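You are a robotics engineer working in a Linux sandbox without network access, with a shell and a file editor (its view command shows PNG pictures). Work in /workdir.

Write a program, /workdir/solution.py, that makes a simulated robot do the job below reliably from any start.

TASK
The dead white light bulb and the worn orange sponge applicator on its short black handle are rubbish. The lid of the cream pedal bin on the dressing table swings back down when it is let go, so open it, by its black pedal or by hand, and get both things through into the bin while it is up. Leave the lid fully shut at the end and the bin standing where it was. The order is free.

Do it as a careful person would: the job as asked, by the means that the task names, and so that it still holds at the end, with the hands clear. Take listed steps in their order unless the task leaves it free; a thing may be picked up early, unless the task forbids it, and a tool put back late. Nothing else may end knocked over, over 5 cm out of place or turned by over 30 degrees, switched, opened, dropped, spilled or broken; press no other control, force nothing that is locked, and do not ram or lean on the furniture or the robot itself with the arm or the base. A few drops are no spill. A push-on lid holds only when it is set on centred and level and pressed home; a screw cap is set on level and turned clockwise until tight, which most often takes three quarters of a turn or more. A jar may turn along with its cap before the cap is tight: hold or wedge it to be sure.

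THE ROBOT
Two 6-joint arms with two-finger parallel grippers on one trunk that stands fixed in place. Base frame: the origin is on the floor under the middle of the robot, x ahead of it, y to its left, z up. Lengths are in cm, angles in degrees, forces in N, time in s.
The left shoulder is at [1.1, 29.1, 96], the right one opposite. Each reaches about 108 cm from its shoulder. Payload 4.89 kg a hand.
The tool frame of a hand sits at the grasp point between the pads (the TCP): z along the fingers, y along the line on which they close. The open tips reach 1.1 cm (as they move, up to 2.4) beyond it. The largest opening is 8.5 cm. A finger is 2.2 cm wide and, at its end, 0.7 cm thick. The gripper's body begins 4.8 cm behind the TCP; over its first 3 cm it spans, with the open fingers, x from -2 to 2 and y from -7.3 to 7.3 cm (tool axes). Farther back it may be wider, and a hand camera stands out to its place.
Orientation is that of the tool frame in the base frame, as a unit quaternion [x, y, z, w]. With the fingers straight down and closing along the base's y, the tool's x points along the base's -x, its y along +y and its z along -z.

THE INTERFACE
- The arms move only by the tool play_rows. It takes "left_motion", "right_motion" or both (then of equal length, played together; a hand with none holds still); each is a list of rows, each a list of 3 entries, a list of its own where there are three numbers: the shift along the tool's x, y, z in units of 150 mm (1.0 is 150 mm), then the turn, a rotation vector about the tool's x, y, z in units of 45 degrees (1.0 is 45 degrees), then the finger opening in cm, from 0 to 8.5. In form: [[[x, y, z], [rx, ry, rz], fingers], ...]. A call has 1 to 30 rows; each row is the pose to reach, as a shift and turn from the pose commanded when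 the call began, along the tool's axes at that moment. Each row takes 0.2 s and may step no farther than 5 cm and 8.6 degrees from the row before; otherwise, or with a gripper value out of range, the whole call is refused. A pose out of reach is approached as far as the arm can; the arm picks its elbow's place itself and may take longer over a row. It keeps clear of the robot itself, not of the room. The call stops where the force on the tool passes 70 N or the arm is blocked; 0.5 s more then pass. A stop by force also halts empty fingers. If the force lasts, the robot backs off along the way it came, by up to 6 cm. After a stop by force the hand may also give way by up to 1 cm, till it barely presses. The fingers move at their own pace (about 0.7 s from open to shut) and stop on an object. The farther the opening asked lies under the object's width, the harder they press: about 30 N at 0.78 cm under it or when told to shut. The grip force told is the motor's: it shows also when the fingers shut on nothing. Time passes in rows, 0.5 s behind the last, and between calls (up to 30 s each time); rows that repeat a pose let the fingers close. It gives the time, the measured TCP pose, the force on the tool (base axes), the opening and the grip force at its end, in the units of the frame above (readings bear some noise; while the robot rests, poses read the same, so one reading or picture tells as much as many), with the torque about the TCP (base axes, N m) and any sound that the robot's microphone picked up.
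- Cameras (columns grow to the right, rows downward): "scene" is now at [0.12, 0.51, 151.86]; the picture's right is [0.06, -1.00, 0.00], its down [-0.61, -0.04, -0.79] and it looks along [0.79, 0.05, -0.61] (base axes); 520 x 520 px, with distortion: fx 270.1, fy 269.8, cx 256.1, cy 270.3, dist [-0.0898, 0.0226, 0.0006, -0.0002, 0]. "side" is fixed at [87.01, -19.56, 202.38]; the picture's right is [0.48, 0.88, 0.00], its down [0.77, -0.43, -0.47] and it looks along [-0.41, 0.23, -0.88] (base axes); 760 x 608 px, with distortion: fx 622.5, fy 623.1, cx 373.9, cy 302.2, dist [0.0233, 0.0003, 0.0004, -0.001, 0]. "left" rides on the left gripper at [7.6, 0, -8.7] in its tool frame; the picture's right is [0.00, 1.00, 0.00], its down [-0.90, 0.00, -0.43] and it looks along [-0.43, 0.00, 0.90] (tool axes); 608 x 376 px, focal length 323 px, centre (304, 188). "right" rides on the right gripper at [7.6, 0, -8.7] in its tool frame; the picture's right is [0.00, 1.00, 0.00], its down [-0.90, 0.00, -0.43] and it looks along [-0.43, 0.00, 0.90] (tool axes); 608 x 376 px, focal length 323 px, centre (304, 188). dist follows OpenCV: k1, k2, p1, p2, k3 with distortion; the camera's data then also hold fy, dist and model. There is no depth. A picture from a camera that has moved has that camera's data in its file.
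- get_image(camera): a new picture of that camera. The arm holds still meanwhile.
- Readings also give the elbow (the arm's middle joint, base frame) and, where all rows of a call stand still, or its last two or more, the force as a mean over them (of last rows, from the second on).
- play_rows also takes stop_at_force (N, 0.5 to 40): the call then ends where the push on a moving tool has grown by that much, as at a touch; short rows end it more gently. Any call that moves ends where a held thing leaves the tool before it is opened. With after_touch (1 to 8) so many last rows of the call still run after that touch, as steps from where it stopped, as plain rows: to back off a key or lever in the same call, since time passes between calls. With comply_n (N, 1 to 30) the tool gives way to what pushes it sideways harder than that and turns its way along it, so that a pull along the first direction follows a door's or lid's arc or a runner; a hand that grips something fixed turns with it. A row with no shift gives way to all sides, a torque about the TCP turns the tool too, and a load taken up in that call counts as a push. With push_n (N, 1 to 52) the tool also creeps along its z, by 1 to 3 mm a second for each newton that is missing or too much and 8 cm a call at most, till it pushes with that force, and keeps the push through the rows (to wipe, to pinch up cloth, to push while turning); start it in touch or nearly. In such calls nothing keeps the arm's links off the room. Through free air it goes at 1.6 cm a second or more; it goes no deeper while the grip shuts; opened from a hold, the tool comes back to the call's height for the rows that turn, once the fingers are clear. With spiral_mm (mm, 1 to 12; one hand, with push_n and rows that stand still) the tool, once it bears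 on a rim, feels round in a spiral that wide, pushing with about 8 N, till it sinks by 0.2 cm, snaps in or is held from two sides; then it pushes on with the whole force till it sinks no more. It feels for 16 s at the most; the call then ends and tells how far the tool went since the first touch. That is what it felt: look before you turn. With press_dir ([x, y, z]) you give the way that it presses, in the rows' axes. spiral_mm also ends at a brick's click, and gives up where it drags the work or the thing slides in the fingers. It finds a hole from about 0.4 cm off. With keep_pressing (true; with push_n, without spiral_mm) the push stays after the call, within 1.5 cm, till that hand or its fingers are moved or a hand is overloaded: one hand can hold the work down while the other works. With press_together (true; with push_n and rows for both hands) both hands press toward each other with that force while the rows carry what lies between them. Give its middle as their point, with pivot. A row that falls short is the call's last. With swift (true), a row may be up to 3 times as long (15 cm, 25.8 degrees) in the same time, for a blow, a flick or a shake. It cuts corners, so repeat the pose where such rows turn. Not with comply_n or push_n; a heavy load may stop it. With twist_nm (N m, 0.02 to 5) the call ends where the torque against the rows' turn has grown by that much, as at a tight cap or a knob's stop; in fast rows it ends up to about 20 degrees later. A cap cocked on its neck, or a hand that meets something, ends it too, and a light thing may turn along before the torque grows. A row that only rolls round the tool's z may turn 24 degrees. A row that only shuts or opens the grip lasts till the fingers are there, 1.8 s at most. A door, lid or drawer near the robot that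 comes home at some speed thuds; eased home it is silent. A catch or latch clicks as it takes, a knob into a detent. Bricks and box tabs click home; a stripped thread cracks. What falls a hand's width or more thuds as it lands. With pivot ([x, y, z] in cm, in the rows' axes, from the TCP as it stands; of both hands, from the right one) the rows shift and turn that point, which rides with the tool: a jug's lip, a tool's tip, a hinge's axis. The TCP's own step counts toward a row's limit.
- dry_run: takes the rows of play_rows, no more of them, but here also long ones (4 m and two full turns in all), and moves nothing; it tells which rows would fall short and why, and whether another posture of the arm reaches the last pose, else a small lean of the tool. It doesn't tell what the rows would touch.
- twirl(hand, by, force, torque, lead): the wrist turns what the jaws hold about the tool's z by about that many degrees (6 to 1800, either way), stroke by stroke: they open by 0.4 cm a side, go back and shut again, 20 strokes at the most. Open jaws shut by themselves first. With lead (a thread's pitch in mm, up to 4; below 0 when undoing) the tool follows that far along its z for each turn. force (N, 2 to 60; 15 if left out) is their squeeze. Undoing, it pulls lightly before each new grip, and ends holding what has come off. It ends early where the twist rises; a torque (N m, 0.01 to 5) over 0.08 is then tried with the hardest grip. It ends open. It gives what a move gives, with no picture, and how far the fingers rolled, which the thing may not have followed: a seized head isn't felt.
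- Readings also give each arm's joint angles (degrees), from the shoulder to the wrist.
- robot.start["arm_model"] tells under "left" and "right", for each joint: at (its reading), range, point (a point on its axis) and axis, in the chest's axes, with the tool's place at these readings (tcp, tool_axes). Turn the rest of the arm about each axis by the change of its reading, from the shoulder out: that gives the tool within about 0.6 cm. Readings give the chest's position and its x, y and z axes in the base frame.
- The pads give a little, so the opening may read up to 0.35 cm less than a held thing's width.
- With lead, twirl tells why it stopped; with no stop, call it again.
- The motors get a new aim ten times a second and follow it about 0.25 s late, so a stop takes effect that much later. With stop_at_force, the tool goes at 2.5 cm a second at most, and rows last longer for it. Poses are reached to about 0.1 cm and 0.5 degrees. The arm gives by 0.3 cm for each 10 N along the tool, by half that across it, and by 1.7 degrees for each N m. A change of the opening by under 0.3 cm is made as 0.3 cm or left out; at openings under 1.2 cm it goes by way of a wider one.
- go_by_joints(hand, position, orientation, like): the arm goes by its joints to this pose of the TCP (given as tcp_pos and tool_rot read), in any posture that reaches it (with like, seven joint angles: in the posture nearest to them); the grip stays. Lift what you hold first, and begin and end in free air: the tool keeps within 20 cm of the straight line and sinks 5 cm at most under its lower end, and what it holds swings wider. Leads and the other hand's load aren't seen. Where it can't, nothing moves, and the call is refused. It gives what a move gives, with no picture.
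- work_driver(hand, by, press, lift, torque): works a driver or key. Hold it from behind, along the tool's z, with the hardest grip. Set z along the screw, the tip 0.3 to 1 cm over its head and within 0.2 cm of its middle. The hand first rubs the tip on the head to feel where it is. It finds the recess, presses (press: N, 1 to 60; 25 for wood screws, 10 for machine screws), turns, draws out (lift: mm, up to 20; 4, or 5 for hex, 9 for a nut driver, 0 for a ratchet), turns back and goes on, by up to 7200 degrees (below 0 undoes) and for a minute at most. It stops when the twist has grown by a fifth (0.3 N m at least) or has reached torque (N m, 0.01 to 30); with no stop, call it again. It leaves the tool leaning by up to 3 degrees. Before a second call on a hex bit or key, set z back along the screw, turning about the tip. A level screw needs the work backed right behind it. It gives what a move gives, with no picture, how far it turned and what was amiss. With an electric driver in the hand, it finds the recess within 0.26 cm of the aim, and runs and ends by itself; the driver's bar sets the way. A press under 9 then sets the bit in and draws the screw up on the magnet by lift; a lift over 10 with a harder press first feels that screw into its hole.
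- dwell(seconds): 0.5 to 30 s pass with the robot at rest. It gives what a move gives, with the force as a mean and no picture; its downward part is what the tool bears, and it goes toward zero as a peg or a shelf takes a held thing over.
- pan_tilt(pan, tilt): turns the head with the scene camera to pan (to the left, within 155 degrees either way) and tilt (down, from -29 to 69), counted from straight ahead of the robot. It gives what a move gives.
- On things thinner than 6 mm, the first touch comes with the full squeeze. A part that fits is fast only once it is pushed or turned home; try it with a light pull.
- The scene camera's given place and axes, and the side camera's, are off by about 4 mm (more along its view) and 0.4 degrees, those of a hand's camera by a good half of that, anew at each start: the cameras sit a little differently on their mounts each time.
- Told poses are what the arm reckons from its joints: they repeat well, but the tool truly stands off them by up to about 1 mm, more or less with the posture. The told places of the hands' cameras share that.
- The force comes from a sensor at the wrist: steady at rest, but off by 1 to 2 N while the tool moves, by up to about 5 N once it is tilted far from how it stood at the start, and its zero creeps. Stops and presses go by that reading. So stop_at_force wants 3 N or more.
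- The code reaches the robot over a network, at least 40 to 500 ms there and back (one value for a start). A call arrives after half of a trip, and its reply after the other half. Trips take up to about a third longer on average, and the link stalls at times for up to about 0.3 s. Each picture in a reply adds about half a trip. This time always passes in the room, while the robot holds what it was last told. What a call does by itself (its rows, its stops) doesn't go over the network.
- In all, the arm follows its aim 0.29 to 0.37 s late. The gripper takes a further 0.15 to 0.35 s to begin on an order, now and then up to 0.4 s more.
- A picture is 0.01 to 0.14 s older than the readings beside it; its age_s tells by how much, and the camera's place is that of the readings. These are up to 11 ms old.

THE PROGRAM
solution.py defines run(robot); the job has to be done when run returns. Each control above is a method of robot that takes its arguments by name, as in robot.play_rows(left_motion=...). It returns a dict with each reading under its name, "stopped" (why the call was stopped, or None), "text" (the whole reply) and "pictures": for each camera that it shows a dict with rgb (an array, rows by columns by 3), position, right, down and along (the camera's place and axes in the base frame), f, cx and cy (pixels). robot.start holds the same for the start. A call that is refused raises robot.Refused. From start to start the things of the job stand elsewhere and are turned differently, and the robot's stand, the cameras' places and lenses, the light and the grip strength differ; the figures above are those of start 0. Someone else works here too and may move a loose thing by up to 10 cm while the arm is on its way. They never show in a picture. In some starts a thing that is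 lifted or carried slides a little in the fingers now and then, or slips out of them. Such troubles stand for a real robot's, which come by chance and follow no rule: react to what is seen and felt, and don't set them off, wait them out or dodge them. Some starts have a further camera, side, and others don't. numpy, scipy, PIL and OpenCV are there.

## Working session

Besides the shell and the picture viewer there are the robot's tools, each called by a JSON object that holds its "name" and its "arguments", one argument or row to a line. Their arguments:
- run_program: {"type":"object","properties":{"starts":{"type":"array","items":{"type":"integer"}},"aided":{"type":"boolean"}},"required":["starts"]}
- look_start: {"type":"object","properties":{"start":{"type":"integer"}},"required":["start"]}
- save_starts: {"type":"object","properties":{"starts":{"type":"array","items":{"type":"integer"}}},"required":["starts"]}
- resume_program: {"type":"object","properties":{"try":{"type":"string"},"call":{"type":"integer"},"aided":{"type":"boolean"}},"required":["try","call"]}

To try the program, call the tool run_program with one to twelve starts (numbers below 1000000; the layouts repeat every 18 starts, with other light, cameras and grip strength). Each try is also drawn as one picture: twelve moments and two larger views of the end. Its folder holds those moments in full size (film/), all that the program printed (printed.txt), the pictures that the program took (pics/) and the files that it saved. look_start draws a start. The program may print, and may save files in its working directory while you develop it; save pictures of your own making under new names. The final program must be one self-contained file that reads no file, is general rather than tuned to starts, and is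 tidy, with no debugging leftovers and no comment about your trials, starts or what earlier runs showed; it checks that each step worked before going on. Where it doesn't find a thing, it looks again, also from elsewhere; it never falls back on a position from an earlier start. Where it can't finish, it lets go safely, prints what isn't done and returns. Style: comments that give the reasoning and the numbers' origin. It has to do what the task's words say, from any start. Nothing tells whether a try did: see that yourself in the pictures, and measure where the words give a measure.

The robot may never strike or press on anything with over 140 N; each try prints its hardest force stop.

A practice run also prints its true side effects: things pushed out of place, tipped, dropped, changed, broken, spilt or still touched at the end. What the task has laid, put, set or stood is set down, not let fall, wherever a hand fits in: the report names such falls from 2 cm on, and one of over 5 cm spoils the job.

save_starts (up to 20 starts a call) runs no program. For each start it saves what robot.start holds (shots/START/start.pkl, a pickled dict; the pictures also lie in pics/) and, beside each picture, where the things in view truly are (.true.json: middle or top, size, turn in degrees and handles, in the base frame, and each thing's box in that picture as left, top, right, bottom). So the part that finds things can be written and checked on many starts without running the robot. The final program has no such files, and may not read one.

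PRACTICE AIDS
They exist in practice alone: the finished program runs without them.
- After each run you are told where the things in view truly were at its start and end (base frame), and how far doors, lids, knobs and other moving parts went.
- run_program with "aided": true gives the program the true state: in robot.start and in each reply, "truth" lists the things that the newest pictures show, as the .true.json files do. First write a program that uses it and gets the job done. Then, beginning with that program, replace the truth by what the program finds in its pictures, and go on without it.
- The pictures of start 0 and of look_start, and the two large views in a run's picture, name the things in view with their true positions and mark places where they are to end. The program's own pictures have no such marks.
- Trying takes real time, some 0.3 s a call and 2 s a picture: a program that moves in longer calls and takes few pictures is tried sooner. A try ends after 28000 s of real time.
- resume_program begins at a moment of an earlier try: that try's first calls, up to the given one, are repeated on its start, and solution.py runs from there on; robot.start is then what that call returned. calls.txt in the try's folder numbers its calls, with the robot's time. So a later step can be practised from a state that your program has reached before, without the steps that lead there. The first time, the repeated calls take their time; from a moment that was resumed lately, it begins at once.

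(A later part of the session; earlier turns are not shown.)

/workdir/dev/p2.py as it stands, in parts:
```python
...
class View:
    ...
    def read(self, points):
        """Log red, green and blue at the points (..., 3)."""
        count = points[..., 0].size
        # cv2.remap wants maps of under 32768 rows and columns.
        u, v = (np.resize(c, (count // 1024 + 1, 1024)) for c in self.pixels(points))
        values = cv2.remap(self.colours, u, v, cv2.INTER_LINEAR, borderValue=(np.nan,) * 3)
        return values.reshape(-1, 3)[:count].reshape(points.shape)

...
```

```bash
cd /workdir/dev; wc -l p*.py; cat p1.py p2.py
```

```text
   83 p1.py
  129 p2.py
  112 p3.py
  268 p4.py
  364 p5.py
  956 total
"""Put the dead light bulb and the sponge applicator into the pedal bin.

One hand holds the pedal down. The other picks each thing up, takes it to the bin's mouth and lets
go. Then the pedal is eased up so that the lid settles shut.

Everything is found by laying its known shape over the pictures and scoring the contrast across
its outline, which hardly depends on light or colour cast. Every free move is first checked with
a ball model of the arms. Lengths are in cm, angles in degrees, all in the base frame.
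"""
import heapq
from collections import namedtuple
from functools import partial
from itertools import islice

import cv2
import numpy as np
from scipy.ndimage import maximum_filter
from scipy.spatial.distance import cdist
from scipy.spatial.transform import Rotation

UP = np.array([0.0, 0.0, 1.0])

# Sizes of the table and the bin, measured in calibrated pictures and by touch.
TABLE = 76.0                            # height of the table's top
BIN_RADIUS = 12.6                       # over the dark band at the rim
MOUTH_RADIUS = 11.4                     # inside the liner
FOOT_TOP = TABLE + 2.7                  # upper edge of the dark band at the foot
BAND = TABLE + 34.55                    # middle of the rim's band, which is 0.9 high
RIM = TABLE + 35.0                      # top of the rim, and the height of the hinge and the tab
LID_DOME = 3.0                          # how far the lid bulges
LID_OPEN = 68.0                         # how far the pedal lifts the lid
TAB = (12.7, 14.7, 3.7)                 # inner radius, outer radius, half width
PEDAL = (12.9, 17.9, 4.7)
PEDAL_TOP = TABLE + 4.3
PEDAL_TRAVEL = 3.0

# The pedal and the lid's tab lie towards `front`, the hinge opposite. `centre` has z = 0.
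Bin = namedtuple("Bin", "centre front")


class GiveUp(Exception):
    """A step can't be done; the text says which."""


class Slipped(Exception):
    """The held thing has left the fingers."""


def unit(v):
    v = np.asarray(v, float)
    return v / np.maximum(np.linalg.norm(v, axis=-1, keepdims=True), 1e-9)


def heading(degrees):
    """Level unit vectors at these angles from the base's x."""
    a = np.radians(degrees)
    return np.stack([np.cos(a), np.sin(a), np.zeros_like(a)], -1)


def bearing(v):
    return np.degrees(np.arctan2(v[..., 1], v[..., 0]))


def level(v):
    return v * [1, 1, 0]


def apart(a, b):
    """Level distance."""
    return np.linalg.norm(level(a - b), axis=-1)


def grid(centre, half, step):
    """Level grid of points round `centre`; `half` is one half width, or two for x and y."""
    x, y = (np.arange(-h, h + step / 2, step) for h in np.broadcast_to(half, 2))
    return centre + np.stack(np.meshgrid(x, y, [0.0], indexing="ij"), -1)[:, :, 0]


def combinations(*values):
    """All combinations of the values, as one flat array for each."""
    return [v.ravel() for v in np.meshgrid(*values, indexing="ij")]


# ---------------------------------------------------------------------------------- seeing

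# The open fingers in a hand camera's picture: the left one's outline, in pixels, with a margin.
FINGER_OUTLINE = np.array([[152, 228], [200, 228], [202, 290], [165, 345], [175, 376], [0, 376],
                           [0, 325], [95, 305]])
# The part of the table's plane that a downward hand reaches: its middle and its half widths.
WORKSPACE, WORKSPACE_HALF = np.array([60.0, 0.0, TABLE]), (27, 75)


class View:
    """A picture that is read at points in space. Its values are logarithms of the colours, so a
    difference is a contrast whatever the exposure; they are NaN where nothing can be seen."""

    def __init__(self, picture, from_hand):
        self.picture = picture
        self.position = np.array(picture["position"], float)
        self.axes = np.array([picture[k] for k in ("right", "down", "along")], float)
        # The blur and the offset of 8 keep grain in dark places from counting as contrast.
        self.colours = np.log(cv2.GaussianBlur(picture["rgb"].astype(np.float32), (0, 0), 0.7) + 8)
        if from_hand:
            mask = np.zeros(self.colours.shape[:2], np.uint8)
            for outline in (FINGER_OUTLINE, FINGER_OUTLINE * [-1, 1] + [mask.shape[1], 0]):
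                cv2.fillPoly(mask, [outline.astype(np.int32)], 1)
            self.colours[mask > 0] = np.nan

    def pixels(self, points):
        p = self.picture
        x, y, z = np.moveaxis(((points - self.position) @ self.axes.T).astype(np.float32), -1, 0)
        z = np.maximum(z, 1e-2)
        x, y = np.clip(x / z, -3, 3), np.clip(y / z, -3, 3)
        if "dist" in p:
            k1, k2, p1, p2, k3 = map(float, p["dist"])
            r2 = x * x + y * y
            gain = 1 + r2 * (k1 + r2 * (k2 + r2 * k3))
            x, y = (x * gain + 2 * p1 * x * y + p2 * (r2 + 2 * x * x),
                    y * gain + 2 * p2 * x * y + p1 * (r2 + 2 * y * y))
        # The centre is given from the picture's corner; OpenCV counts from the first pixel's middle.
        return (float(p["f"]) * x + float(p["cx"]) - 0.5,
                float(p.get("fy", p["f"])) * y + float(p["cy"]) - 0.5)

    def read(self, points):
        """Log red, green and blue at the points (..., 3)."""
        count = points[..., 0].size
        # cv2.remap wants maps of under 32768 rows and columns.
        u, v = (np.resize(c, (count // 1024 + 1, 1024)) for c in self.pixels(points))
        values = cv2.remap(self.colours, u, v, cv2.INTER_LINEAR, borderValue=(np.nan,) * 3)
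        return values.reshape(-1, 3)[:count].reshape(points.shape)

    def pixel_size(self, points):
        """Width of a pixel at the points' distance, shaped (..., 1)."""
        return np.linalg.norm(points - self.position, axis=-1, keepdims=True) / self.picture["f"]

    def behind_bin(self, points, centre):
        """Whether the bin's body stands between the camera and the points."""
        ray = self.position - points
        # Only the stretch of the ray that runs under the rim can be blocked.
        under_rim = np.clip((RIM - points[..., 2]) / np.maximum(ray[..., 2], 1e-6), 0, 1)
        ray, to_centre = level(ray), level(centre - points)
        nearest = np.clip((ray * to_centre).sum(-1) / ((ray * ray).sum(-1) + 1e-6), 0, under_rim)
        return np.linalg.norm(to_centre - nearest[..., None] * ray, axis=-1) < BIN_RADIUS - 0.2


def vote(contrast, scale):
    """Mean vote (-1 to 1) over the last axis. A contrast of `scale` counts nearly in full and a
    larger one no more, so that a whole faint outline beats part of a strong one. What is out of
    sight votes 0."""
    return np.nan_to_num(np.tanh(contrast / scale)).mean(-1)


def band_score(view, centres):
    """How well the bin's two dark bands show, on the side that faces the camera."""
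    out = heading(bearing(view.position - centres)[..., None] + np.linspace(-60, 60, 13))
    ring = centres[..., None, :] + out * BIN_RADIUS
    # Up and inward is square to a line of sight that comes down from outside.
    across = unit(UP - out)

    def red(height, aside):
        return view.read(ring + height * UP + aside * across)[..., 0]

    rim = np.minimum(red(BAND, 0.8), red(BAND, -0.8)) - red(BAND, 0)
    foot = red(FOOT_TOP, 0.9) - red(FOOT_TOP, -0.2)
    return (vote(rim, 0.3) + vote(foot, 0.4)) / 2


def pedal_score(view, centres, fronts):
    """How well the dark pedal and the dark tab over it show against what lies round them."""
    centres, fronts = centres[..., None, :], fronts[..., None, :]
    score = 0
    for (inner, outer, half), height in ((PEDAL, PEDAL_TOP), (TAB, RIM)):
        # Rows: radius and sideways place of an edge point, then the same for its outward normal.
        edge = np.array([[outer, s, 1, 0] for s in np.linspace(1 - half, half - 1, 6)]
                        + [[r, s * half, 0, s] for r in np.linspace(inner + 0.5, outer - 0.7, 4)
                           for s in (-1, 1)])
        axes = np.concatenate([fronts, np.cross(UP, fronts)], -2)
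        points, normals = centres + height * UP + edge[:, :2] @ axes, edge[:, 2:] @ axes
        gap = normals * (0.15 + 2 * view.pixel_size(points))
        contrast = (view.read(points + gap) - view.read(points - gap))[..., 0]
        contrast[view.behind_bin(points, centres)] = np.nan
        score = score + vote(contrast, 0.5) / 2
    return score


def find_bin(views):
    """The shut bin's place and the way its pedal points, or None."""
    places = grid(level(WORKSPACE), WORKSPACE_HALF, 0.5)
    # Each camera may be off by a grid step, so each votes with its best within that step.
    bands = sum(maximum_filter(band_score(v, places), 3) for v in views)
    centre = places.reshape(-1, 3)[bands.argmax()]
    places = grid(centre, 1.0, 0.25).reshape(-1, 1, 3)
    fronts = heading(np.arange(0, 360, 2.0))[None]
    bands = np.array([band_score(v, places) for v in views])
    pedals = np.array([pedal_score(v, places, fronts) for v in views])
    i, j = np.unravel_index((bands + pedals).sum(0).argmax(), pedals.shape[1:])
    print('#bin',bands[:, i, 0].round(2), pedals[:, i, j].round(2))
    # In a clear view the bin scores 0.5 and more on both counts, other places under 0.3.
    if min(bands[:, i].max(), pedals[:, i, j].max()) < 0.38:
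        return None
    return Bin(places[i, 0], fronts[0, j])


def mouth_is_dark(view, bin_):
    """Whether the view goes into the black liner rather than onto the cream lid. It is read on
    the pedal's side of the mouth, over which the open lid doesn't lean."""
    mouth = view.read(grid(bin_.centre + 4 * bin_.front + RIM * UP, 4, 1))[..., 0]
    print('#mouth', np.nanmedian(mouth) - np.nanmedian(view.colours[..., 0]))
    # Under half the brightness of the picture as a whole; the lid is brighter than that whole.
    return np.nanmedian(mouth) < np.nanmedian(view.colours[..., 0]) - np.log(2)
```

```bash
cd /workdir/dev; cat p3.py
```

```text
def colour_edge(weights, view, points, normals):
    """Votes for a known change of colour across an outline. The weights on log red, green and
    blue bring the usual change from outside to inside to 1 or more."""
    gap = normals * (0.15 + 1.2 * view.pixel_size(points))
    return np.tanh((view.read(points - gap) - view.read(points + gap)) @ weights)


def any_edge(view, points, normals):
    """Votes for a change of any colour whose direction fits the outline: in the shade the white
    bulb takes on the cloth's colour, now a little lighter and now a little darker."""
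    gap = 0.1 + 0.7 * view.pixel_size(points)
    across, along = gap * normals, 1.5 * gap * np.cross(unit(points - view.position), normals)
    a, b, c, d = (view.read(points + i * across + j * along) for i in (-1, 1) for j in (-1, 1))
    step = (((a + b - c - d) / 2) ** 2).sum(-1)
    skew = (((a - b + c - d) / 3) ** 2).sum(-1)
    # The factor 4 gives no vote to an edge 27 degrees askew, the floor of -0.3 lets edges of random
    # direction cancel out, and 0.04 is about twice the grain.
    return np.maximum((step - 4 * skew) / (step + 4 * skew + 0.04 ** 2), -0.3)


# A thing is a row of balls (distance along its axis, radius), fitted to its outline in close
# pictures. The first ball is its round end: the bulb's globe, the sponge's head. `end_vote` judges
# the outline of that ball and `stem_vote` the rest. When the thing stands, `upright` is the z of
# its axis and `stands` the height of the round end's centre over the table. `sure` lies midway
# between its score in close views and the score of other things on the table.
Kind = namedtuple("Kind", "name balls end_vote stem_vote upright stands sure")
BULB = Kind("light bulb",
            np.array([[0, 2.9], [1.0, 2.65], [2.0, 2.3], [2.9, 1.92], [3.8, 1.62], [4.7, 1.45],
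                      [5.6, 1.35], [6.4, 1.35]]),
            any_edge, any_edge, upright=1, stands=2.85, sure=0.47)
SPONGE = Kind("sponge applicator", np.array([[0, 1.78], [1.9, 1.45], [3.1, 1.45]]),
              partial(colour_edge, (2, -2, 0)),         # redder than the cloth
              partial(colour_edge, (-1.2, 0, 0)),       # darker than the cloth
              upright=-1, stands=4.4, sure=0.65)
Thing = namedtuple("Thing", "kind centre axis score")


def ball_outlines(view, centres, radii, count):
    """Points round each ball's outline as the camera sees it, and their outward normals."""
    ray = unit(centres - view.position)[..., None, :]
    across = unit(np.cross(ray, view.axes[1]))
    turn = heading(np.arange(count) * 360 / count)
    normals = turn[:, :1] * across + turn[:, 1:2] * np.cross(ray, across)
    return centres[..., None, :] + normals * np.reshape(radii, (-1, 1, 1)), normals


def round_end_score(view, kind, centres):
    outlines = ball_outlines(view, centres, kind.balls[0, 1], 16)
    return np.nan_to_num(kind.end_vote(view, *outlines)).mean(-1)


def outline_score(view, kind, centres, axes):
    """Mean vote along the whole outline, for poses (n, 3) of a thing. Hidden parts vote 0."""
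    along, radii = kind.balls.T
    balls = centres[..., None, :] + along[:, None] * axes[..., None, :]
    points, normals = ball_outlines(view, balls, radii, 36)
    # A point is on the outline if its line of sight misses all the other balls.
    rays, to_balls = unit(points - view.position), (balls - view.position)[:, None]
    miss = (to_balls ** 2).sum(-1)[:, None] - (rays @ np.swapaxes(to_balls, -1, -2)) ** 2
    outer = ((miss > radii ** 2) | np.eye(len(radii), dtype=bool)[:, None]).all(-1)
    is_end = (along == 0)[:, None]
    votes = np.zeros(outer.shape)
    for judge, part in ((kind.end_vote, outer & is_end), (kind.stem_vote, outer & ~is_end)):
        votes[part] = np.nan_to_num(judge(view, points[part], normals[part]))
    return (votes.sum(-1) @ radii) / (outer.sum(-1) @ radii)


def fit_thing(views, kind, centre, axes):
    """The best of the poses that have their round end near `centre` and one of these axes."""
    def scores(centres, axes):
        return np.array([outline_score(v, kind, centres, axes) for v in views])

    axis = axes[scores(centre[None], axes).sum(0).argmax()]
    places = grid(centre, 0.6, 0.2).reshape(-1, 3)
    centre = places[scores(places, axis[None]).sum(0).argmax()]
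    axis = axes[scores(centre[None], axes).sum(0).argmax()]
    # The camera's mount is off by up to 0.3, so each view may place the thing a little differently.
    places = grid(centre, 0.3, 0.1).reshape(-1, 3)
    by_view = scores(places, axis[None])
    best = np.maximum(by_view.max(1), 0.01)
    centre = np.average(places[by_view.argmax(1)], 0, best)
    # Both round ends are plain inside, their shading varying by under 0.2; clutter is not.
    inside = [v.read(ball_outlines(v, centre, kind.balls[0, 1] / 2, 16)[0])[0, :, 0] for v in views]
    busy = np.ma.masked_invalid(inside).std(1).filled(0).max()
    return Thing(kind, centre, axis, best.mean() - max(busy - 0.2, 0))


def find_things(views, kind, around, half, bin_):
    """Poses that the thing may have on the table near `around`, standing or lying; best first."""
    first, last = kind.balls[0], kind.balls[-1]
    # Lying, it rests on its round end and on the end of its thinner stem.
    slope = (last[1] - first[1]) / last[0]
    lying = heading(np.arange(0, 360, 5)) * np.sqrt(1 - slope ** 2) + slope * UP
    found = []
    for height, axes in ((kind.stands, kind.upright * UP[None]), (first[1], lying)):
        centres = grid(level(around) + (TABLE + height) * UP, half, 0.4)
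        scores = sum(maximum_filter(round_end_score(v, kind, centres), 2) for v in views)
        peaks = ((scores == maximum_filter(scores, 9)) & (apart(centres, bin_.centre) > BIN_RADIUS)
                 & (np.abs(centres - WORKSPACE)[..., :2] < WORKSPACE_HALF).all(-1))
        best = np.argsort(-scores[peaks])[:16]
        found += [fit_thing(views, kind, centre, axes) for centre in centres[peaks][best]]
    found.sort(key=lambda thing: -thing.score)
    return [thing for i, thing in enumerate(found)
            if all(apart(thing.centre, better.centre) > 2 for better in found[:i])]


def thing_balls(thing):
    """Rows of x, y, z and radius."""
    along, radii = thing.kind.balls.T
    return np.column_stack([thing.centre + along[:, None] * thing.axis, radii])
```

```bash
cd /workdir/dev; cat p4.py
```

```text
# ---------------------------------------------------------------------------------- moving

# The columns of `axes` are the tool's x, y and z. Both fields may hold a whole array of poses.
Pose = namedtuple("Pose", "position axes")

OPEN, SHUT = 8.5, 0.0
EMPTY = 1.0             # fingers that close further hold nothing: the thinnest part is 2.6 wide
MARGIN = 2.5            # kept from all obstacles: several times the error of the pictures
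TOUCH = 6.0             # N; safely over the 1 to 2 N that the sensor is off by in motion

# Link lengths from robot.start["arm_model"]. The tool's axis runs SIDE_STEP inboard of the plane
# in which the forearm swings.
UPPER_ARM, FOREARM, SIDE_STEP, WRIST_LINK, TOOL_LENGTH = 42.5, 39.2, 13.4, 10.0, 24.2
# Balls (x, y, z, radius; tool frame) round the knuckles, the gripper's body, its connector, the
# camera with its bracket, and the last wrist joint.
HAND_BALLS = np.array([[0, 5.2, -5, 2.3], [0, -5.2, -5, 2.3], [0, 5, -8, 2.5], [0, -5, -8, 2.5],
                       [0, 0, -8, 4], [-3, 0, -12, 3], [8, 0, -10, 3], [5, 0, -12, 2.5],
                       *[[0, 0, z, 4.5] for z in (-12, -16, -20, -23, -26)]])
NO_BALLS = np.zeros((0, 4))


def tool_axes(z, x):
    """The tool's axes with the fingers along z and the camera's side as near to x as can be."""
    z, x = np.broadcast_arrays(unit(z), x)
    y = unit(np.cross(z, x))
    return np.stack([np.cross(y, z), y, z], -1)


def leaning(tilt, towards):
    """The tool's z when it points down with the wrist leaning by `tilt` to a level direction."""
    tilt = np.radians(tilt)[..., None]
    return -UP * np.cos(tilt) - towards * np.sin(tilt)


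def backed_off(pose, distance):
    return Pose(pose.position - np.asarray(distance)[..., None] * pose.axes[..., 2], pose.axes)


def at(poses, index):
    return Pose(poses.position[index], poses.axes[index])


def bin_distance(points, bin_, lid_up):
    """Distance from the points to the bin's wall, lid and tab."""
    points = points - bin_.centre
    radius, over = np.hypot(points[..., 0], points[..., 1]), np.maximum(points[..., 2] - RIM, 0)
    # The inside is free only while the lid is up.
    aside = np.maximum(radius - BIN_RADIUS, MOUTH_RADIUS - radius if lid_up else 0)
    wall = np.hypot(np.maximum(aside, 0), over)
    angle = np.radians(LID_OPEN if lid_up else 0)
    to_tab = bin_.front * np.cos(angle) + UP * np.sin(angle)
    sideways = np.cross(UP, bin_.front)
    lid_centre = RIM * UP + BIN_RADIUS * (to_tab - bin_.front)
    lid_axes = np.stack([to_tab, sideways, np.cross(to_tab, sideways)], 1)
    u, v, w = np.moveaxis((points - lid_centre) @ lid_axes, -1, 0)
    lid = np.hypot(np.maximum(np.hypot(u, v) - BIN_RADIUS, 0),
                   np.maximum(np.abs(w - LID_DOME / 2) - LID_DOME / 2, 0))
    tab = np.hypot(np.hypot(np.maximum(np.abs(u - TAB[0]) - (TAB[1] - TAB[0]), 0),
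                            np.maximum(np.abs(v) - TAB[2], 0)), w)
    return np.minimum(np.minimum(wall, lid), tab)


class Arm:
    """One arm: its readings, its ball model and its straight moves."""

    def __init__(self, robot, hand, readings):
        self.robot, self.hand, self.readings = robot, hand, readings
        self.outward = 1 if hand == "left" else -1
        self.base = np.add(readings["chest position"], readings["arm_model"][hand]["point"][0])
        self.home = self.pose
        self.opening = OPEN                 # as last commanded
        self.load = NO_BALLS                # balls round what the hand holds, in the tool frame

    @property
    def pose(self):
        return Pose(np.array(self.readings[f"{self.hand}_tcp_pos"]),
                    Rotation.from_quat(self.readings[f"{self.hand}_tool_rot"]).as_matrix())

    @property
    def width(self):
        return self.readings[f"{self.hand}_grip_width"]

    @property
    def upward_force(self):
        return self.readings[f"{self.hand}_ft_force"][2]

    def wrist(self, position, z):
        """For the TCP's place and the fingers' direction: the wrist's centre, the normal of the
        forearm's plane towards the robot's middle, and the direction of the link into the wrist."""
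        centre = position - TOOL_LENGTH * z
        span = apart(centre, self.base)
        swing = np.degrees(np.arcsin(np.minimum(SIDE_STEP / span, 1)))
        inboard = heading(bearing(centre - self.base) + self.outward * (swing - 90))
        return centre, inboard, unit(self.outward * np.cross(inboard, z))

    def roll(self, pose):
        """The last joint's angle: 0 with the camera on the side of the link into the wrist."""
        link = self.wrist(pose.position, pose.axes[..., 2])[2]
        return np.degrees(np.arctan2((link * pose.axes[..., 1]).sum(-1),
                                     -(link * pose.axes[..., 0]).sum(-1)))

    def between(self, a, b, shares):
        """Poses on the straight move from a to b. The last joint turns evenly, so the move never
        takes a short way round that would cross that joint's stop."""
        shares = np.asarray(shares)[:, None]
        position = a.position + shares * (b.position - a.position)
        z = unit(a.axes[:, 2] + shares * (b.axes[:, 2] - a.axes[:, 2]))
        roll = np.radians(self.roll(a) + shares * (self.roll(b) - self.roll(a)))
        link = self.wrist(position, z)[2]
        return Pose(position, tool_axes(z, -link * np.cos(roll) - np.cross(z, link) * np.sin(roll)))

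    def path(self, a, b, length, angle):
        """The move from a (left out) to b, in steps of at most that length and angle."""
        turns = Rotation.from_matrix(self.between(a, b, np.linspace(0, 1, 11)).axes)
        steps = max(np.linalg.norm(b.position - a.position) / length,
                    10 * np.degrees((turns[:-1].inv() * turns[1:]).magnitude().max()) / angle)
        return self.between(a, b, np.linspace(0, 1, int(steps) + 2)[1:])

    def balls(self, pose, opening):
        """Centres (..., k, 3) and radii (k) of balls round the arm from the elbow on, and the
        reach that is left over; that is -inf where a joint would be near its limits."""
        z = pose.axes[..., 2]
        wrist, inboard, link = self.wrist(pose.position, z)
        knee = wrist - WRIST_LINK * link
        forearm_end = knee - SIDE_STEP * inboard
        reach = np.linalg.norm(forearm_end - self.base, axis=-1)
        cosine = (UPPER_ARM ** 2 + reach ** 2 - FOREARM ** 2) / (2 * UPPER_ARM * reach)
        line = unit(forearm_end - self.base)
        lift = np.arccos(np.clip(cosine, -1, 1))[..., None]
        elbow = self.base + UPPER_ARM * (line * np.cos(lift)
                                         + self.outward * np.cross(inboard, line) * np.sin(lift))
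        # Not folded up, 30 degrees off the wrist's singularity and 10 off the last joint's stop.
        easy = ((reach > 20) & (apart(wrist, self.base) > SIDE_STEP + 5)
                & (np.abs((inboard * z).sum(-1)) < 0.87) & (np.abs(self.roll(pose)) < 165))
        spare = np.where(easy, UPPER_ARM + FOREARM - reach, -np.inf)

        pad = opening / 2 + 0.4
        fingers = [[0, s * (pad + out), depth, r] for s in (-1, 1)
                   for out, depth, r in ((0, 1, 1.2), (0.5, -1.5, 1.7))]
        hand = np.vstack([fingers, HAND_BALLS, self.load])
        # The joints' housings stand out 6.5 past their centres.
        links = np.concatenate([np.linspace(a, b, n, axis=-2) for a, b, n in (
            (wrist, knee - 2 * link, 4), (knee, forearm_end - 2 * inboard, 5),
            (forearm_end, elbow, 10))], -2)
        centres = pose.position[..., None, :] + hand[:, :3] @ np.swapaxes(pose.axes, -1, -2)
        return (np.concatenate([centres, links], -2),
                np.append(hand[:, 3], np.full(links.shape[-2], 4.6)), spare)

    def play(self, rows, **options):
        motion = [[list(shift), list(turn), self.opening] for shift, turn in rows]
        self.readings.update(self.robot.play_rows(**{f"{self.hand}_motion": motion}, **options))
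        return self.readings["stopped"]

    def grip(self, opening):
        self.opening = float(opening)
        self.play([((0, 0, 0), (0, 0, 0))])

    def move(self, goal, step=3.5, **options):
        """Moves straight to the goal, `step` a row; gives why it was stopped, or None. Rows count
        from the commanded pose, so a push that the hand exerts is kept on top."""
        origin = self.pose
        path = self.path(origin, goal, step, 7.5)
        # Calls of up to 23 rows keep the rotation vectors under half a turn.
        for rows in np.array_split(np.arange(len(path.position)), len(path.position) // 24 + 1):
            shifts = (path.position[rows] - origin.position) @ origin.axes / 15
            turns = Rotation.from_matrix(origin.axes.T @ path.axes[rows]).as_rotvec(degrees=True) / 45
            stopped = self.play(zip(shifts.tolist(), turns.tolist()), **options)
            if len(self.load):
                print('#carry', self.pose.position, self.width, stopped)
                if stopped:
                    self.grip(SHUT)     # a stop may have caught emptied fingers still on their way
                if self.width < EMPTY:
                    self.load = NO_BALLS
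                    raise Slipped
            if stopped:
                return stopped
            origin = at(path, rows[-1])
        return None

    def lower(self, distance, step, **options):
        pose = self.pose
        return self.move(Pose(pose.position - distance * UP, pose.axes), step, **options)

    def look(self):
        return View(self.robot.get_image(camera=self.hand)["pictures"][self.hand], True)


class Planner:
    """Chooses poses and ways that keep an arm off the bin, the other arm and known things."""

    def __init__(self, arms, bin_):
        self.arms, self.bin = arms, bin_
        self.lid_up = False
        self.bystander = NO_BALLS           # balls round a thing that isn't being picked up

    def clearance(self, arm, pose, opening=None, spare_reach=-0.5):
        """The smallest gap at each pose. An arm may begin at full stretch, hence the default."""
        centres, radii, spare = arm.balls(pose, arm.width if opening is None else opening)
        gaps = (bin_distance(centres, self.bin, self.lid_up) - radii).min(-1)
        gaps[spare < spare_reach] = -np.inf
        other, = (a for a in self.arms if a is not arm)
        obstacles = np.vstack([np.column_stack(other.balls(other.pose, other.width)[:2]),
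                               self.bystander])
        free = gaps > 0
        distance = (cdist(centres[free].reshape(-1, 3), obstacles[:, :3]) - obstacles[:, 3]).min(-1)
        gaps[free] = np.minimum(gaps[free], (distance.reshape(-1, len(radii)) - radii).min(-1))
        return gaps

    def clear_poses(self, arm, poses, cost, run_up=0.0, opening=None, margin=MARGIN):
        """Yields, cheapest first, each pose that is clear, as is a straight run up to it along
        the fingers, together with the pose at which that run begins."""
        run_up = np.broadcast_to(run_up, cost.shape)
        for batch in np.array_split(np.argsort(cost, kind="stable"), len(cost) // 500 + 1):
            for share in np.linspace(0, 1, int(run_up.max() / 2) + 1):
                if len(batch):
                    on_the_way = backed_off(at(poses, batch), share * run_up[batch])
                    batch = batch[self.clearance(arm, on_the_way, opening, 1) >= margin]
            for i in batch:
                yield at(poses, i), backed_off(at(poses, i), run_up[i])

    def waypoints(self, arm, ends):
        """A move's two ends, followed by clear poses over them and round the bin."""
        angle, radius = combinations(np.arange(0, 360, 20), [12, 18, 24, 34])
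        spots = np.vstack([level(ends.position), self.bin.centre + heading(angle) * radius[:, None]])
        heights = np.append(ends.position[:, 2], RIM + np.array([7, 14, 24]))
        # Beyond the move's ends stands clutter that isn't modelled, and under them may stand things.
        spots = spots[spots[:, 0] <= ends.position[:, 0].max()]
        heights = heights[heights >= ends.position[:, 2].min()]
        spot, height, end = combinations(np.arange(len(spots)), heights, [0, 1])
        poses = Pose(spots[spot] + height[:, None] * UP, ends.axes[end])
        clear = at(poses, self.clearance(arm, poses, spare_reach=1) >= MARGIN)
        return Pose(*map(np.concatenate, zip(ends, clear)))

    def way(self, arm, goal):
        """Poses to pass through to the goal, or None. This is an A* search that tests a straight
        move only when it is the most promising one left."""
        ends = Pose(*map(np.stack, zip(arm.pose, goal)))
        # A move that begins or ends close to something may stay as close, but no closer.
        margin = min(MARGIN, self.clearance(arm, ends).min() - 0.3)
        if margin < 0:
            return None
        poses = self.waypoints(arm, ends)
        x, _, z = poses.position.T
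        # A load should travel low, and over the table. That surely reaches as near to the robot as
        # the bin's wall and the place where the move begins.
        overhang = np.maximum(min(x[0], self.bin.centre[0] - BIN_RADIUS) - x, 0)
        risk = 1 + bool(len(arm.load)) * ((z - z.min()) / 15 + overhang)
        lengths = cdist(poses.position, poses.position)
        # A halt at a waypoint takes as long as 10 cm of the way.
        costs = lengths * (risk[:, None] + risk) / 2 + 10
        ways, queue, tests = {}, [(0.0, 0.0, 0, None)], 0
        while queue and tests < 3000:
            _, cost, node, parent = heapq.heappop(queue)
            if node in ways:
                continue
            if parent is not None:
                tests += 1
                path = arm.path(at(poses, parent), at(poses, node), 1.5, 5)
                if self.clearance(arm, path).min() < margin:
                    continue
            ways[node] = [] if parent is None else ways[parent] + [at(poses, node)]
            if node == 1:
                return ways[node]
            for other, total in enumerate(cost + costs[node]):
                heapq.heappush(queue, (total + lengths[other, 1] + 10 * (other != 1), total, other, node))
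        return None
```

```bash
cd /workdir/dev; cat p5.py
```

```text
# ---------------------------------------------------------------------------------- the job

TRIES = 4               # for each step that may fail by chance
PRESS_TILT = 22.0       # leans the wrist well off the bin's wall
PRESS_RADIUS = 17.2     # of the TCP, which puts the shut fingers' leading edge mid-pedal
PRESS_REACH = 2.7       # that edge lies so far under the TCP
PRESSING = 3.0          # N; the pedal pushes back with 6 or more, the sensor's zero creeps by 1
BULB_TOP = TABLE + 10.5
HOVER = BULB_TOP + 4.5  # the TCP's height at which the fingertips pass over a standing bulb
CAMERA_AT = np.array([7.6, 0, -8.7])    # in the tool frame
CAMERA_PITCH = 25.5     # between its line of sight and the fingers

# How a thing is taken: the pose, the pose above it, the thing's width there and the opening.
Grasp = namedtuple("Grasp", "pose hover width opening")


class Job:
    def __init__(self, robot):
        self.robot = robot
        self.readings = dict(robot.start)
        self.arms = [Arm(robot, hand, self.readings) for hand in ("left", "right")]
        self.planner = self.presser = self.picker = None
        self.rubbish = [BULB, SPONGE]       # still to go in; the taller one first, to clear the way
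        self.grasp = None                   # the latest
        self.pedal_rest = None              # the TCP's height at first touch, while the pedal is held
        self.unloaded = None                # the presser's upward force before that touch

    def do(self):
        bin_ = self.locate_bin(self.robot.start["pictures"])
        self.planner = Planner(self.arms, bin_)
        # The pedal is for the left hand unless it points clearly to the right.
        self.presser, self.picker = self.arms if bin_.front[1] > -0.25 else self.arms[::-1]
        # This also takes the picker out of the lid's swing.
        self.aim_camera(self.search_spots()[0], 55, 0)
        self.open_lid()
        for _ in range(2 * TRIES):
            kind = self.rubbish[0]
            if self.throw_away(kind):
                self.rubbish.remove(kind)
                if not self.rubbish:
                    return
            else:
                self.rubbish.reverse()      # the other thing may have been in the way

    def go(self, arm, goal):
        """A free move; gives False, with nothing moved, if there is no clear way."""
        way = self.planner.way(arm, goal)
        for pose in way or ():
            stopped = arm.move(pose)
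            if stopped or np.linalg.norm(arm.pose.position - pose.position) > 1:
                raise GiveUp(f"the {arm.hand} hand didn't get where it was sent ({stopped})")
        return way is not None

    def scene(self):
        return View(self.robot.get_image(camera="scene")["pictures"]["scene"], False)

    # The bin and its lid

    def locate_bin(self, pictures=None):
        """From the given pictures, else from new ones with the head turned this way and that."""
        bin_ = pictures and find_bin([View(pictures[c], c != "scene") for c in ("scene", "left", "right")])
        for pan in (0, 25, -25):
            if not bin_:
                self.robot.pan_tilt(pan=pan, tilt=38)
                bin_ = find_bin([self.scene(), *(arm.look() for arm in self.arms)])
        if not bin_:
            raise GiveUp("the bin wasn't found")
        return bin_

    def over_pedal(self, radius, height):
        centre, front = self.planner.bin
        return Pose(centre + radius * front + height * UP, tool_axes(leaning(PRESS_TILT, front), front))

    def view_of_bin(self):
        """The presser's picture from where it shows the pedal, both bands and the lid."""
        if not self.go(self.presser, self.over_pedal(29, RIM + 12)):
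            raise GiveUp("there is no clear way to the front of the bin")
        self.presser.grip(OPEN)
        return self.presser.look()

    def open_lid(self):
        for _ in range(TRIES):
            expected = self.planner.bin
            self.planner.bin = find_bin([self.view_of_bin()]) or self.locate_bin()
            # Two looks that agree within their errors show that the bin stands still.
            if apart(self.planner.bin.centre, expected.centre) < 1.5:
                if self.press_pedal() and mouth_is_dark(self.scene(), self.planner.bin):
                    return
                self.release_pedal()
        raise GiveUp("the pedal didn't lift the lid")

    def pedal_force(self):
        return self.presser.upward_force - self.unloaded

    def pedal_is_down(self):
        travel = self.pedal_rest - self.presser.pose.position[2]
        print('#pedal', travel, self.pedal_force())
        return abs(travel - PEDAL_TRAVEL) < 0.6 and self.pedal_force() > PRESSING

    def press_pedal(self):
        arm, touch = self.presser, PEDAL_TOP + PRESS_REACH
        arm.grip(SHUT)
        if not self.go(arm, self.over_pedal(PRESS_RADIUS + 3, touch + 7)):
            return False
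        arm.move(self.over_pedal(PRESS_RADIUS, touch + 1.5), 1.0)
        self.unloaded = arm.upward_force
        touched = arm.lower(3, 0.2, stop_at_force=PRESSING)
        self.pedal_rest = arm.pose.position[2]
        if not touched:
            return False
        self.planner.lid_up = True
        arm.lower(PEDAL_TRAVEL, 0.25)
        # The arm gives a little, so go on in small steps till the pedal's stop holds the hand.
        # Each step against the stop adds about 6 N.
        for _ in range(8):
            before = arm.pose.position[2]
            if arm.lower(0.25, 0.15) or before - arm.pose.position[2] < 0.08:
                break
        return self.pedal_is_down()

    def release_pedal(self):
        arm = self.presser
        if self.pedal_rest is None:
            return
        arm.lower(arm.pose.position[2] - self.pedal_rest + 0.3, 0.15)
        # The lid's edge moves ten times as far as the pedal; at 0.5 cm a second it lands silently.
        for _ in range(8):
            if self.pedal_force() < PRESSING / 2:
                break
            arm.lower(-0.3, 0.01)
        arm.move(self.over_pedal(PRESS_RADIUS + 3, PEDAL_TOP + PRESS_REACH + 7), 1.5)
        self.pedal_rest, self.planner.lid_up = None, False

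    def check_lid(self):
        """The tab shows at the rim's height only while the lid is down."""
        view, before = self.view_of_bin(), self.planner.bin
        after = find_bin([view]) or self.locate_bin()
        if mouth_is_dark(view, after):
            raise GiveUp("the lid isn't shut")
        if apart(after.centre, before.centre) > 2:
            raise GiveUp(f"the bin stands {apart(after.centre, before.centre):.0f} cm off its place")

    # Finding a thing

    def search_spots(self):
        """Points on the table whose surveys cover the picker's side of the bin and its front."""
        beside = WORKSPACE + [0, self.planner.bin.centre[1], 0]
        return [beside + [ahead, self.picker.outward * aside, 0]
                for ahead, aside in ((4, 40), (-8, 20), (-6, 60), (14, 35), (-14, 0))]

    def aim_camera(self, target, distance, aside):
        """Takes the picker's camera to about so far from the target, on the robot's side and by the
        angle `aside` off the straight way. Slanting by 30 degrees it sees a standing thing's stem."""
        arm = self.picker
        turn, slant, further = combinations(np.arange(-60, 61, 15), [30, 20, 40], [0, 8, 16])
        back = heading(180 + aside + turn)
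        axes = tool_axes(leaning(slant - CAMERA_PITCH, back), back)
        cameras = target - leaning(slant, back) * (distance + further)[:, None]
        cost = np.abs(turn) + np.abs(slant - 30) + 3 * further
        clear = self.planner.clear_poses(arm, Pose(cameras - axes @ CAMERA_AT, axes), cost,
                                         opening=OPEN, margin=4)
        if not any(self.go(arm, pose) for pose, _ in islice(clear, 3)):
            return False
        if arm.opening < OPEN:
            arm.grip(OPEN)
        return True

    def views_of(self, target, distance):
        """Two pictures from different sides, which tell a solid thing from a flat likeness."""
        return [self.picker.look() for aside in (-22, 22) if self.aim_camera(target, distance, aside)]

    def candidates(self, kind, views, around, half):
        things = find_things(views, kind, around, half, self.planner.bin) if views else []
        print('#cand', kind.name, [(t.centre.round(1).tolist(), round(t.axis[2]), round(float(t.score), 2)) for t in things[:3]])
        return things

    def find(self, kind):
        """Surveys the table from afar, and takes a close look at whatever resembles the thing."""
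        self.planner.bystander = NO_BALLS
        for spot in self.search_spots():
            # From afar a finger may hide the thing in one of the pictures, so less is asked.
            for hint in self.candidates(kind, self.views_of(spot, 55), spot, (30, 40))[:2]:
                if hint.score < 0.7 * kind.sure:
                    break
                views = self.views_of(hint.centre, 32)
                # 14 cm covers the 10 by which someone may have moved it meanwhile.
                for thing in self.candidates(kind, views, hint.centre, 14)[:1]:
                    if thing.score > kind.sure:
                        self.note_bystander(thing, views)
                        return thing
        return None

    def note_bystander(self, thing, views):
        for kind in self.rubbish:
            if kind is not thing.kind:
                for other in self.candidates(kind, views, thing.centre, 14)[:1]:
                    if other.score > 0.8 * kind.sure:
                        self.planner.bystander = thing_balls(other)

    # Picking it up and putting it in

    def plan_grasp(self, thing):
        kind, standing = thing.kind, abs(thing.axis[2]) > 0.9
        # The shut pads reach 2.3 past the TCP. They cover the cap of a standing bulb, which is too
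        # tall to be taken by its globe; else they go well past the round end's widest place, but
        # stay 0.4 over the table.
        if standing and kind is BULB:
            height, width = BULB_TOP - 0.25, 2 * kind.balls[-1, 1]
        else:
            height, width = max(thing.centre[2] - 0.8, TABLE + 2.7), 2 * kind.balls[0, 1]
        point, opening = level(thing.centre) + height * UP, min(width + 3.5, OPEN)
        yaws = np.arange(0, 360, 15) if standing else bearing(thing.axis) + np.array([0, 180])
        yaw, askew, tilt = combinations(yaws, [0] if standing else [0, -15, 15], [0, 12, 24])
        from_bin = unit(level(point - self.planner.bin.centre))
        poses = Pose(np.tile(point, (len(yaw), 1)), tool_axes(leaning(tilt, from_bin), heading(yaw + askew)))
        # Best is upright, with the camera towards the robot and so away from the clutter.
        cost = np.abs((yaw + askew) % 360 - 180) + 5 * tilt + 8 * np.abs(askew)
        run_up = (HOVER - height) / np.cos(np.radians(tilt))
        for margin in (MARGIN, 1.5, 0.7):
            for pose, hover in self.planner.clear_poses(self.picker, poses, cost, run_up, opening, margin):
                return Grasp(pose, hover, width, opening)
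        return None

    def hover_over(self, thing):
        self.grasp = self.plan_grasp(thing)
        if self.grasp is None:
            return False
        if abs(self.picker.opening - self.grasp.opening) > 0.1:
            self.picker.grip(self.grasp.opening)
        return self.go(self.picker, self.grasp.hover)

    def pick_up(self, thing):
        arm = self.picker
        if not self.hover_over(thing):
            return False
        # The last look is the most exact, and shows whether the thing is still there.
        thing = fit_thing([arm.look()], thing.kind, thing.centre, thing.axis[None])
        print('#hover', thing.centre.round(1), round(float(thing.score), 2))
        if thing.score < thing.kind.sure or not self.hover_over(thing):
            return False
        pose, hover, width, opening = self.grasp
        if not arm.move(pose, 0.5, stop_at_force=TOUCH):
            arm.grip(SHUT)
            print('#grip', arm.width, self.readings[f'{arm.hand}_grasp_force'])
            # The pads give by up to 0.35, and neither thing is quite round.
            if abs(arm.width - width) < 0.8:
                self.lift(thing)
                return True
            arm.grip(opening)
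        arm.move(hover, 2)
        return False

    def lift(self, thing):
        arm, pose = self.picker, self.grasp.pose
        balls = thing_balls(thing)
        if abs(thing.axis[2]) < 0.9:
            # Held by one end, a lying thing may swing down.
            balls = np.vstack([balls, thing_balls(thing._replace(axis=-UP))])
        arm.load = np.column_stack([(balls[:, :3] - pose.position) @ pose.axes, balls[:, 3] + 0.5])
        # High enough to pass over the other thing.
        rise = BULB_TOP + MARGIN - (balls[:, 2] - balls[:, 3]).min()
        stopped = arm.move(backed_off(pose, rise / -pose.axes[2, 2]), 2)
        if stopped:
            raise GiveUp(f"the {thing.kind.name} couldn't be lifted ({stopped})")

    def over_mouth(self, pose):
        """How far inside the mouth's edge the load lies, seen from above."""
        load = self.picker.load
        centres = pose.position[..., None, :] + load[:, :3] @ np.swapaxes(pose.axes, -1, -2)
        return MOUTH_RADIUS - (apart(centres, self.planner.bin.centre) + load[:, 3]).max(-1)

    def release_poses(self):
        """Yields poses in which to let go, deepest first, each with the pose from which to enter.
        The open lid leans over half of the mouth, so the hand has to come in aslant."""
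        arm, (centre, front) = self.picker, self.planner.bin
        tilt, lean, yaw, ahead, aside, depth = combinations(
            [15, 25, 35, 45, 60], np.arange(-60, 91, 15), np.arange(0, 360, 30),
            [-2, 0, 2, 4], np.arange(-4, 7, 2), np.arange(-6, 13, 2))
        z = leaning(tilt, heading(180 + arm.outward * lean))
        to_robot = -arm.outward * np.cross(UP, front)
        poses = Pose(centre + ahead[:, None] * front + aside[:, None] * to_robot
                     + (RIM - depth)[:, None] * UP, tool_axes(z, heading(yaw)))
        lowest = poses.position[:, 2] + (poses.axes[:, 2] @ arm.load[:, :3].T - arm.load[:, 3]).min(1)
        run_up = np.maximum(RIM + MARGIN - lowest, 0) / -z[:, 2]
        cost = (np.abs(arm.roll(poses) - arm.roll(arm.pose)) / 20 + tilt / 20
                + np.hypot(ahead, aside) / 4 - depth)
        # The fingers must be side by side, or the thing would stay lying on the lower one.
        fit = (self.over_mouth(poses) > 1) & (np.abs(poses.axes[:, 2, 1]) < 0.45)
        for margin in (MARGIN, 1.5):
            clear = self.planner.clear_poses(arm, at(poses, fit), cost[fit], run_up[fit],
                                             min(arm.width + 2.5, OPEN), margin)
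            # Neighbours in the list are alike, and fail alike.
            yield from islice(clear, 0, 40, 10)

    def put_in(self):
        arm = self.picker
        for release, entry in self.release_poses():
            print('#release', (release.position - self.planner.bin.centre).round(), release.axes[:, 2].round(2))
            if self.go(arm, entry):
                break
        else:
            raise GiveUp("there is no clear way into the bin")
        if not self.pedal_is_down():
            raise GiveUp("the hand has come off the pedal")
        stopped = arm.move(release, 0.5, stop_at_force=TOUCH)
        if stopped:
            arm.move(entry, 2.5)
            raise GiveUp(f"the way into the bin is blocked ({stopped})")
        load, arm.load = arm.load, NO_BALLS
        arm.grip(min(arm.width + 2.5, OPEN))
        print('#open', self.readings['text'].splitlines()[-1])
        # Fingers that now shut on nothing show that the thing has gone down into the bin.
        arm.grip(SHUT)
        if arm.width > EMPTY:
            arm.load = load
        arm.move(entry, 2.5)
        if len(arm.load):
            raise GiveUp("the thing stayed in the hand")

    def throw_away(self, kind):
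        """One try at one thing; gives whether it went in."""
        thing = self.find(kind)
        try:
            if thing and self.pick_up(thing):
                self.put_in()
                return True
        except Slipped:
            print(f"The {kind.name} slipped out of the fingers.")
        return False

    # Ending

    def put_back(self):
        """Sets a held thing down where it was taken."""
        arm, (pose, hover, _, opening) = self.picker, self.grasp
        if self.go(arm, hover):
            arm.move(pose, 0.5, stop_at_force=TOUCH)
            arm.load = NO_BALLS
            arm.grip(opening)
            arm.move(hover, 2)

    def withdraw_picker(self):
        if len(self.picker.load):
            self.put_back()
        self.go(self.picker, self.picker.home)

    def withdraw_presser(self):
        self.go(self.presser, self.presser.home)


def run(robot):
    job = Job(robot)
    # The steps after the first leave things safe and the hands clear, whatever became of it.
    for step in (job.do, job.withdraw_picker, job.release_pedal, job.check_lid, job.withdraw_presser):
        try:
            step()
        except (GiveUp, Slipped, robot.Refused) as trouble:
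            print(f"Trouble: {trouble}.")
        if job.planner is None:
            break
    for kind in job.rubbish:
        print(f"Not done: the {kind.name} wasn't seen to go into the bin.")
    if not job.rubbish:
        print("Both things are in the bin.")
```

```bash
cd /workdir/dev; cat p1.py p2.py p3.py p4.py p5.py > ../solution.py; python3 -c "import ast;ast.parse(open('../solution.py').read())"; ls ../runs
```

```text
002_start0
003_start0
006_start1
006_start10
006_start2
006_start3
006_start5
006_start9
007_start11
007_start12
007_start13
007_start14
007_start4
007_start6
007_start7
007_start8
```

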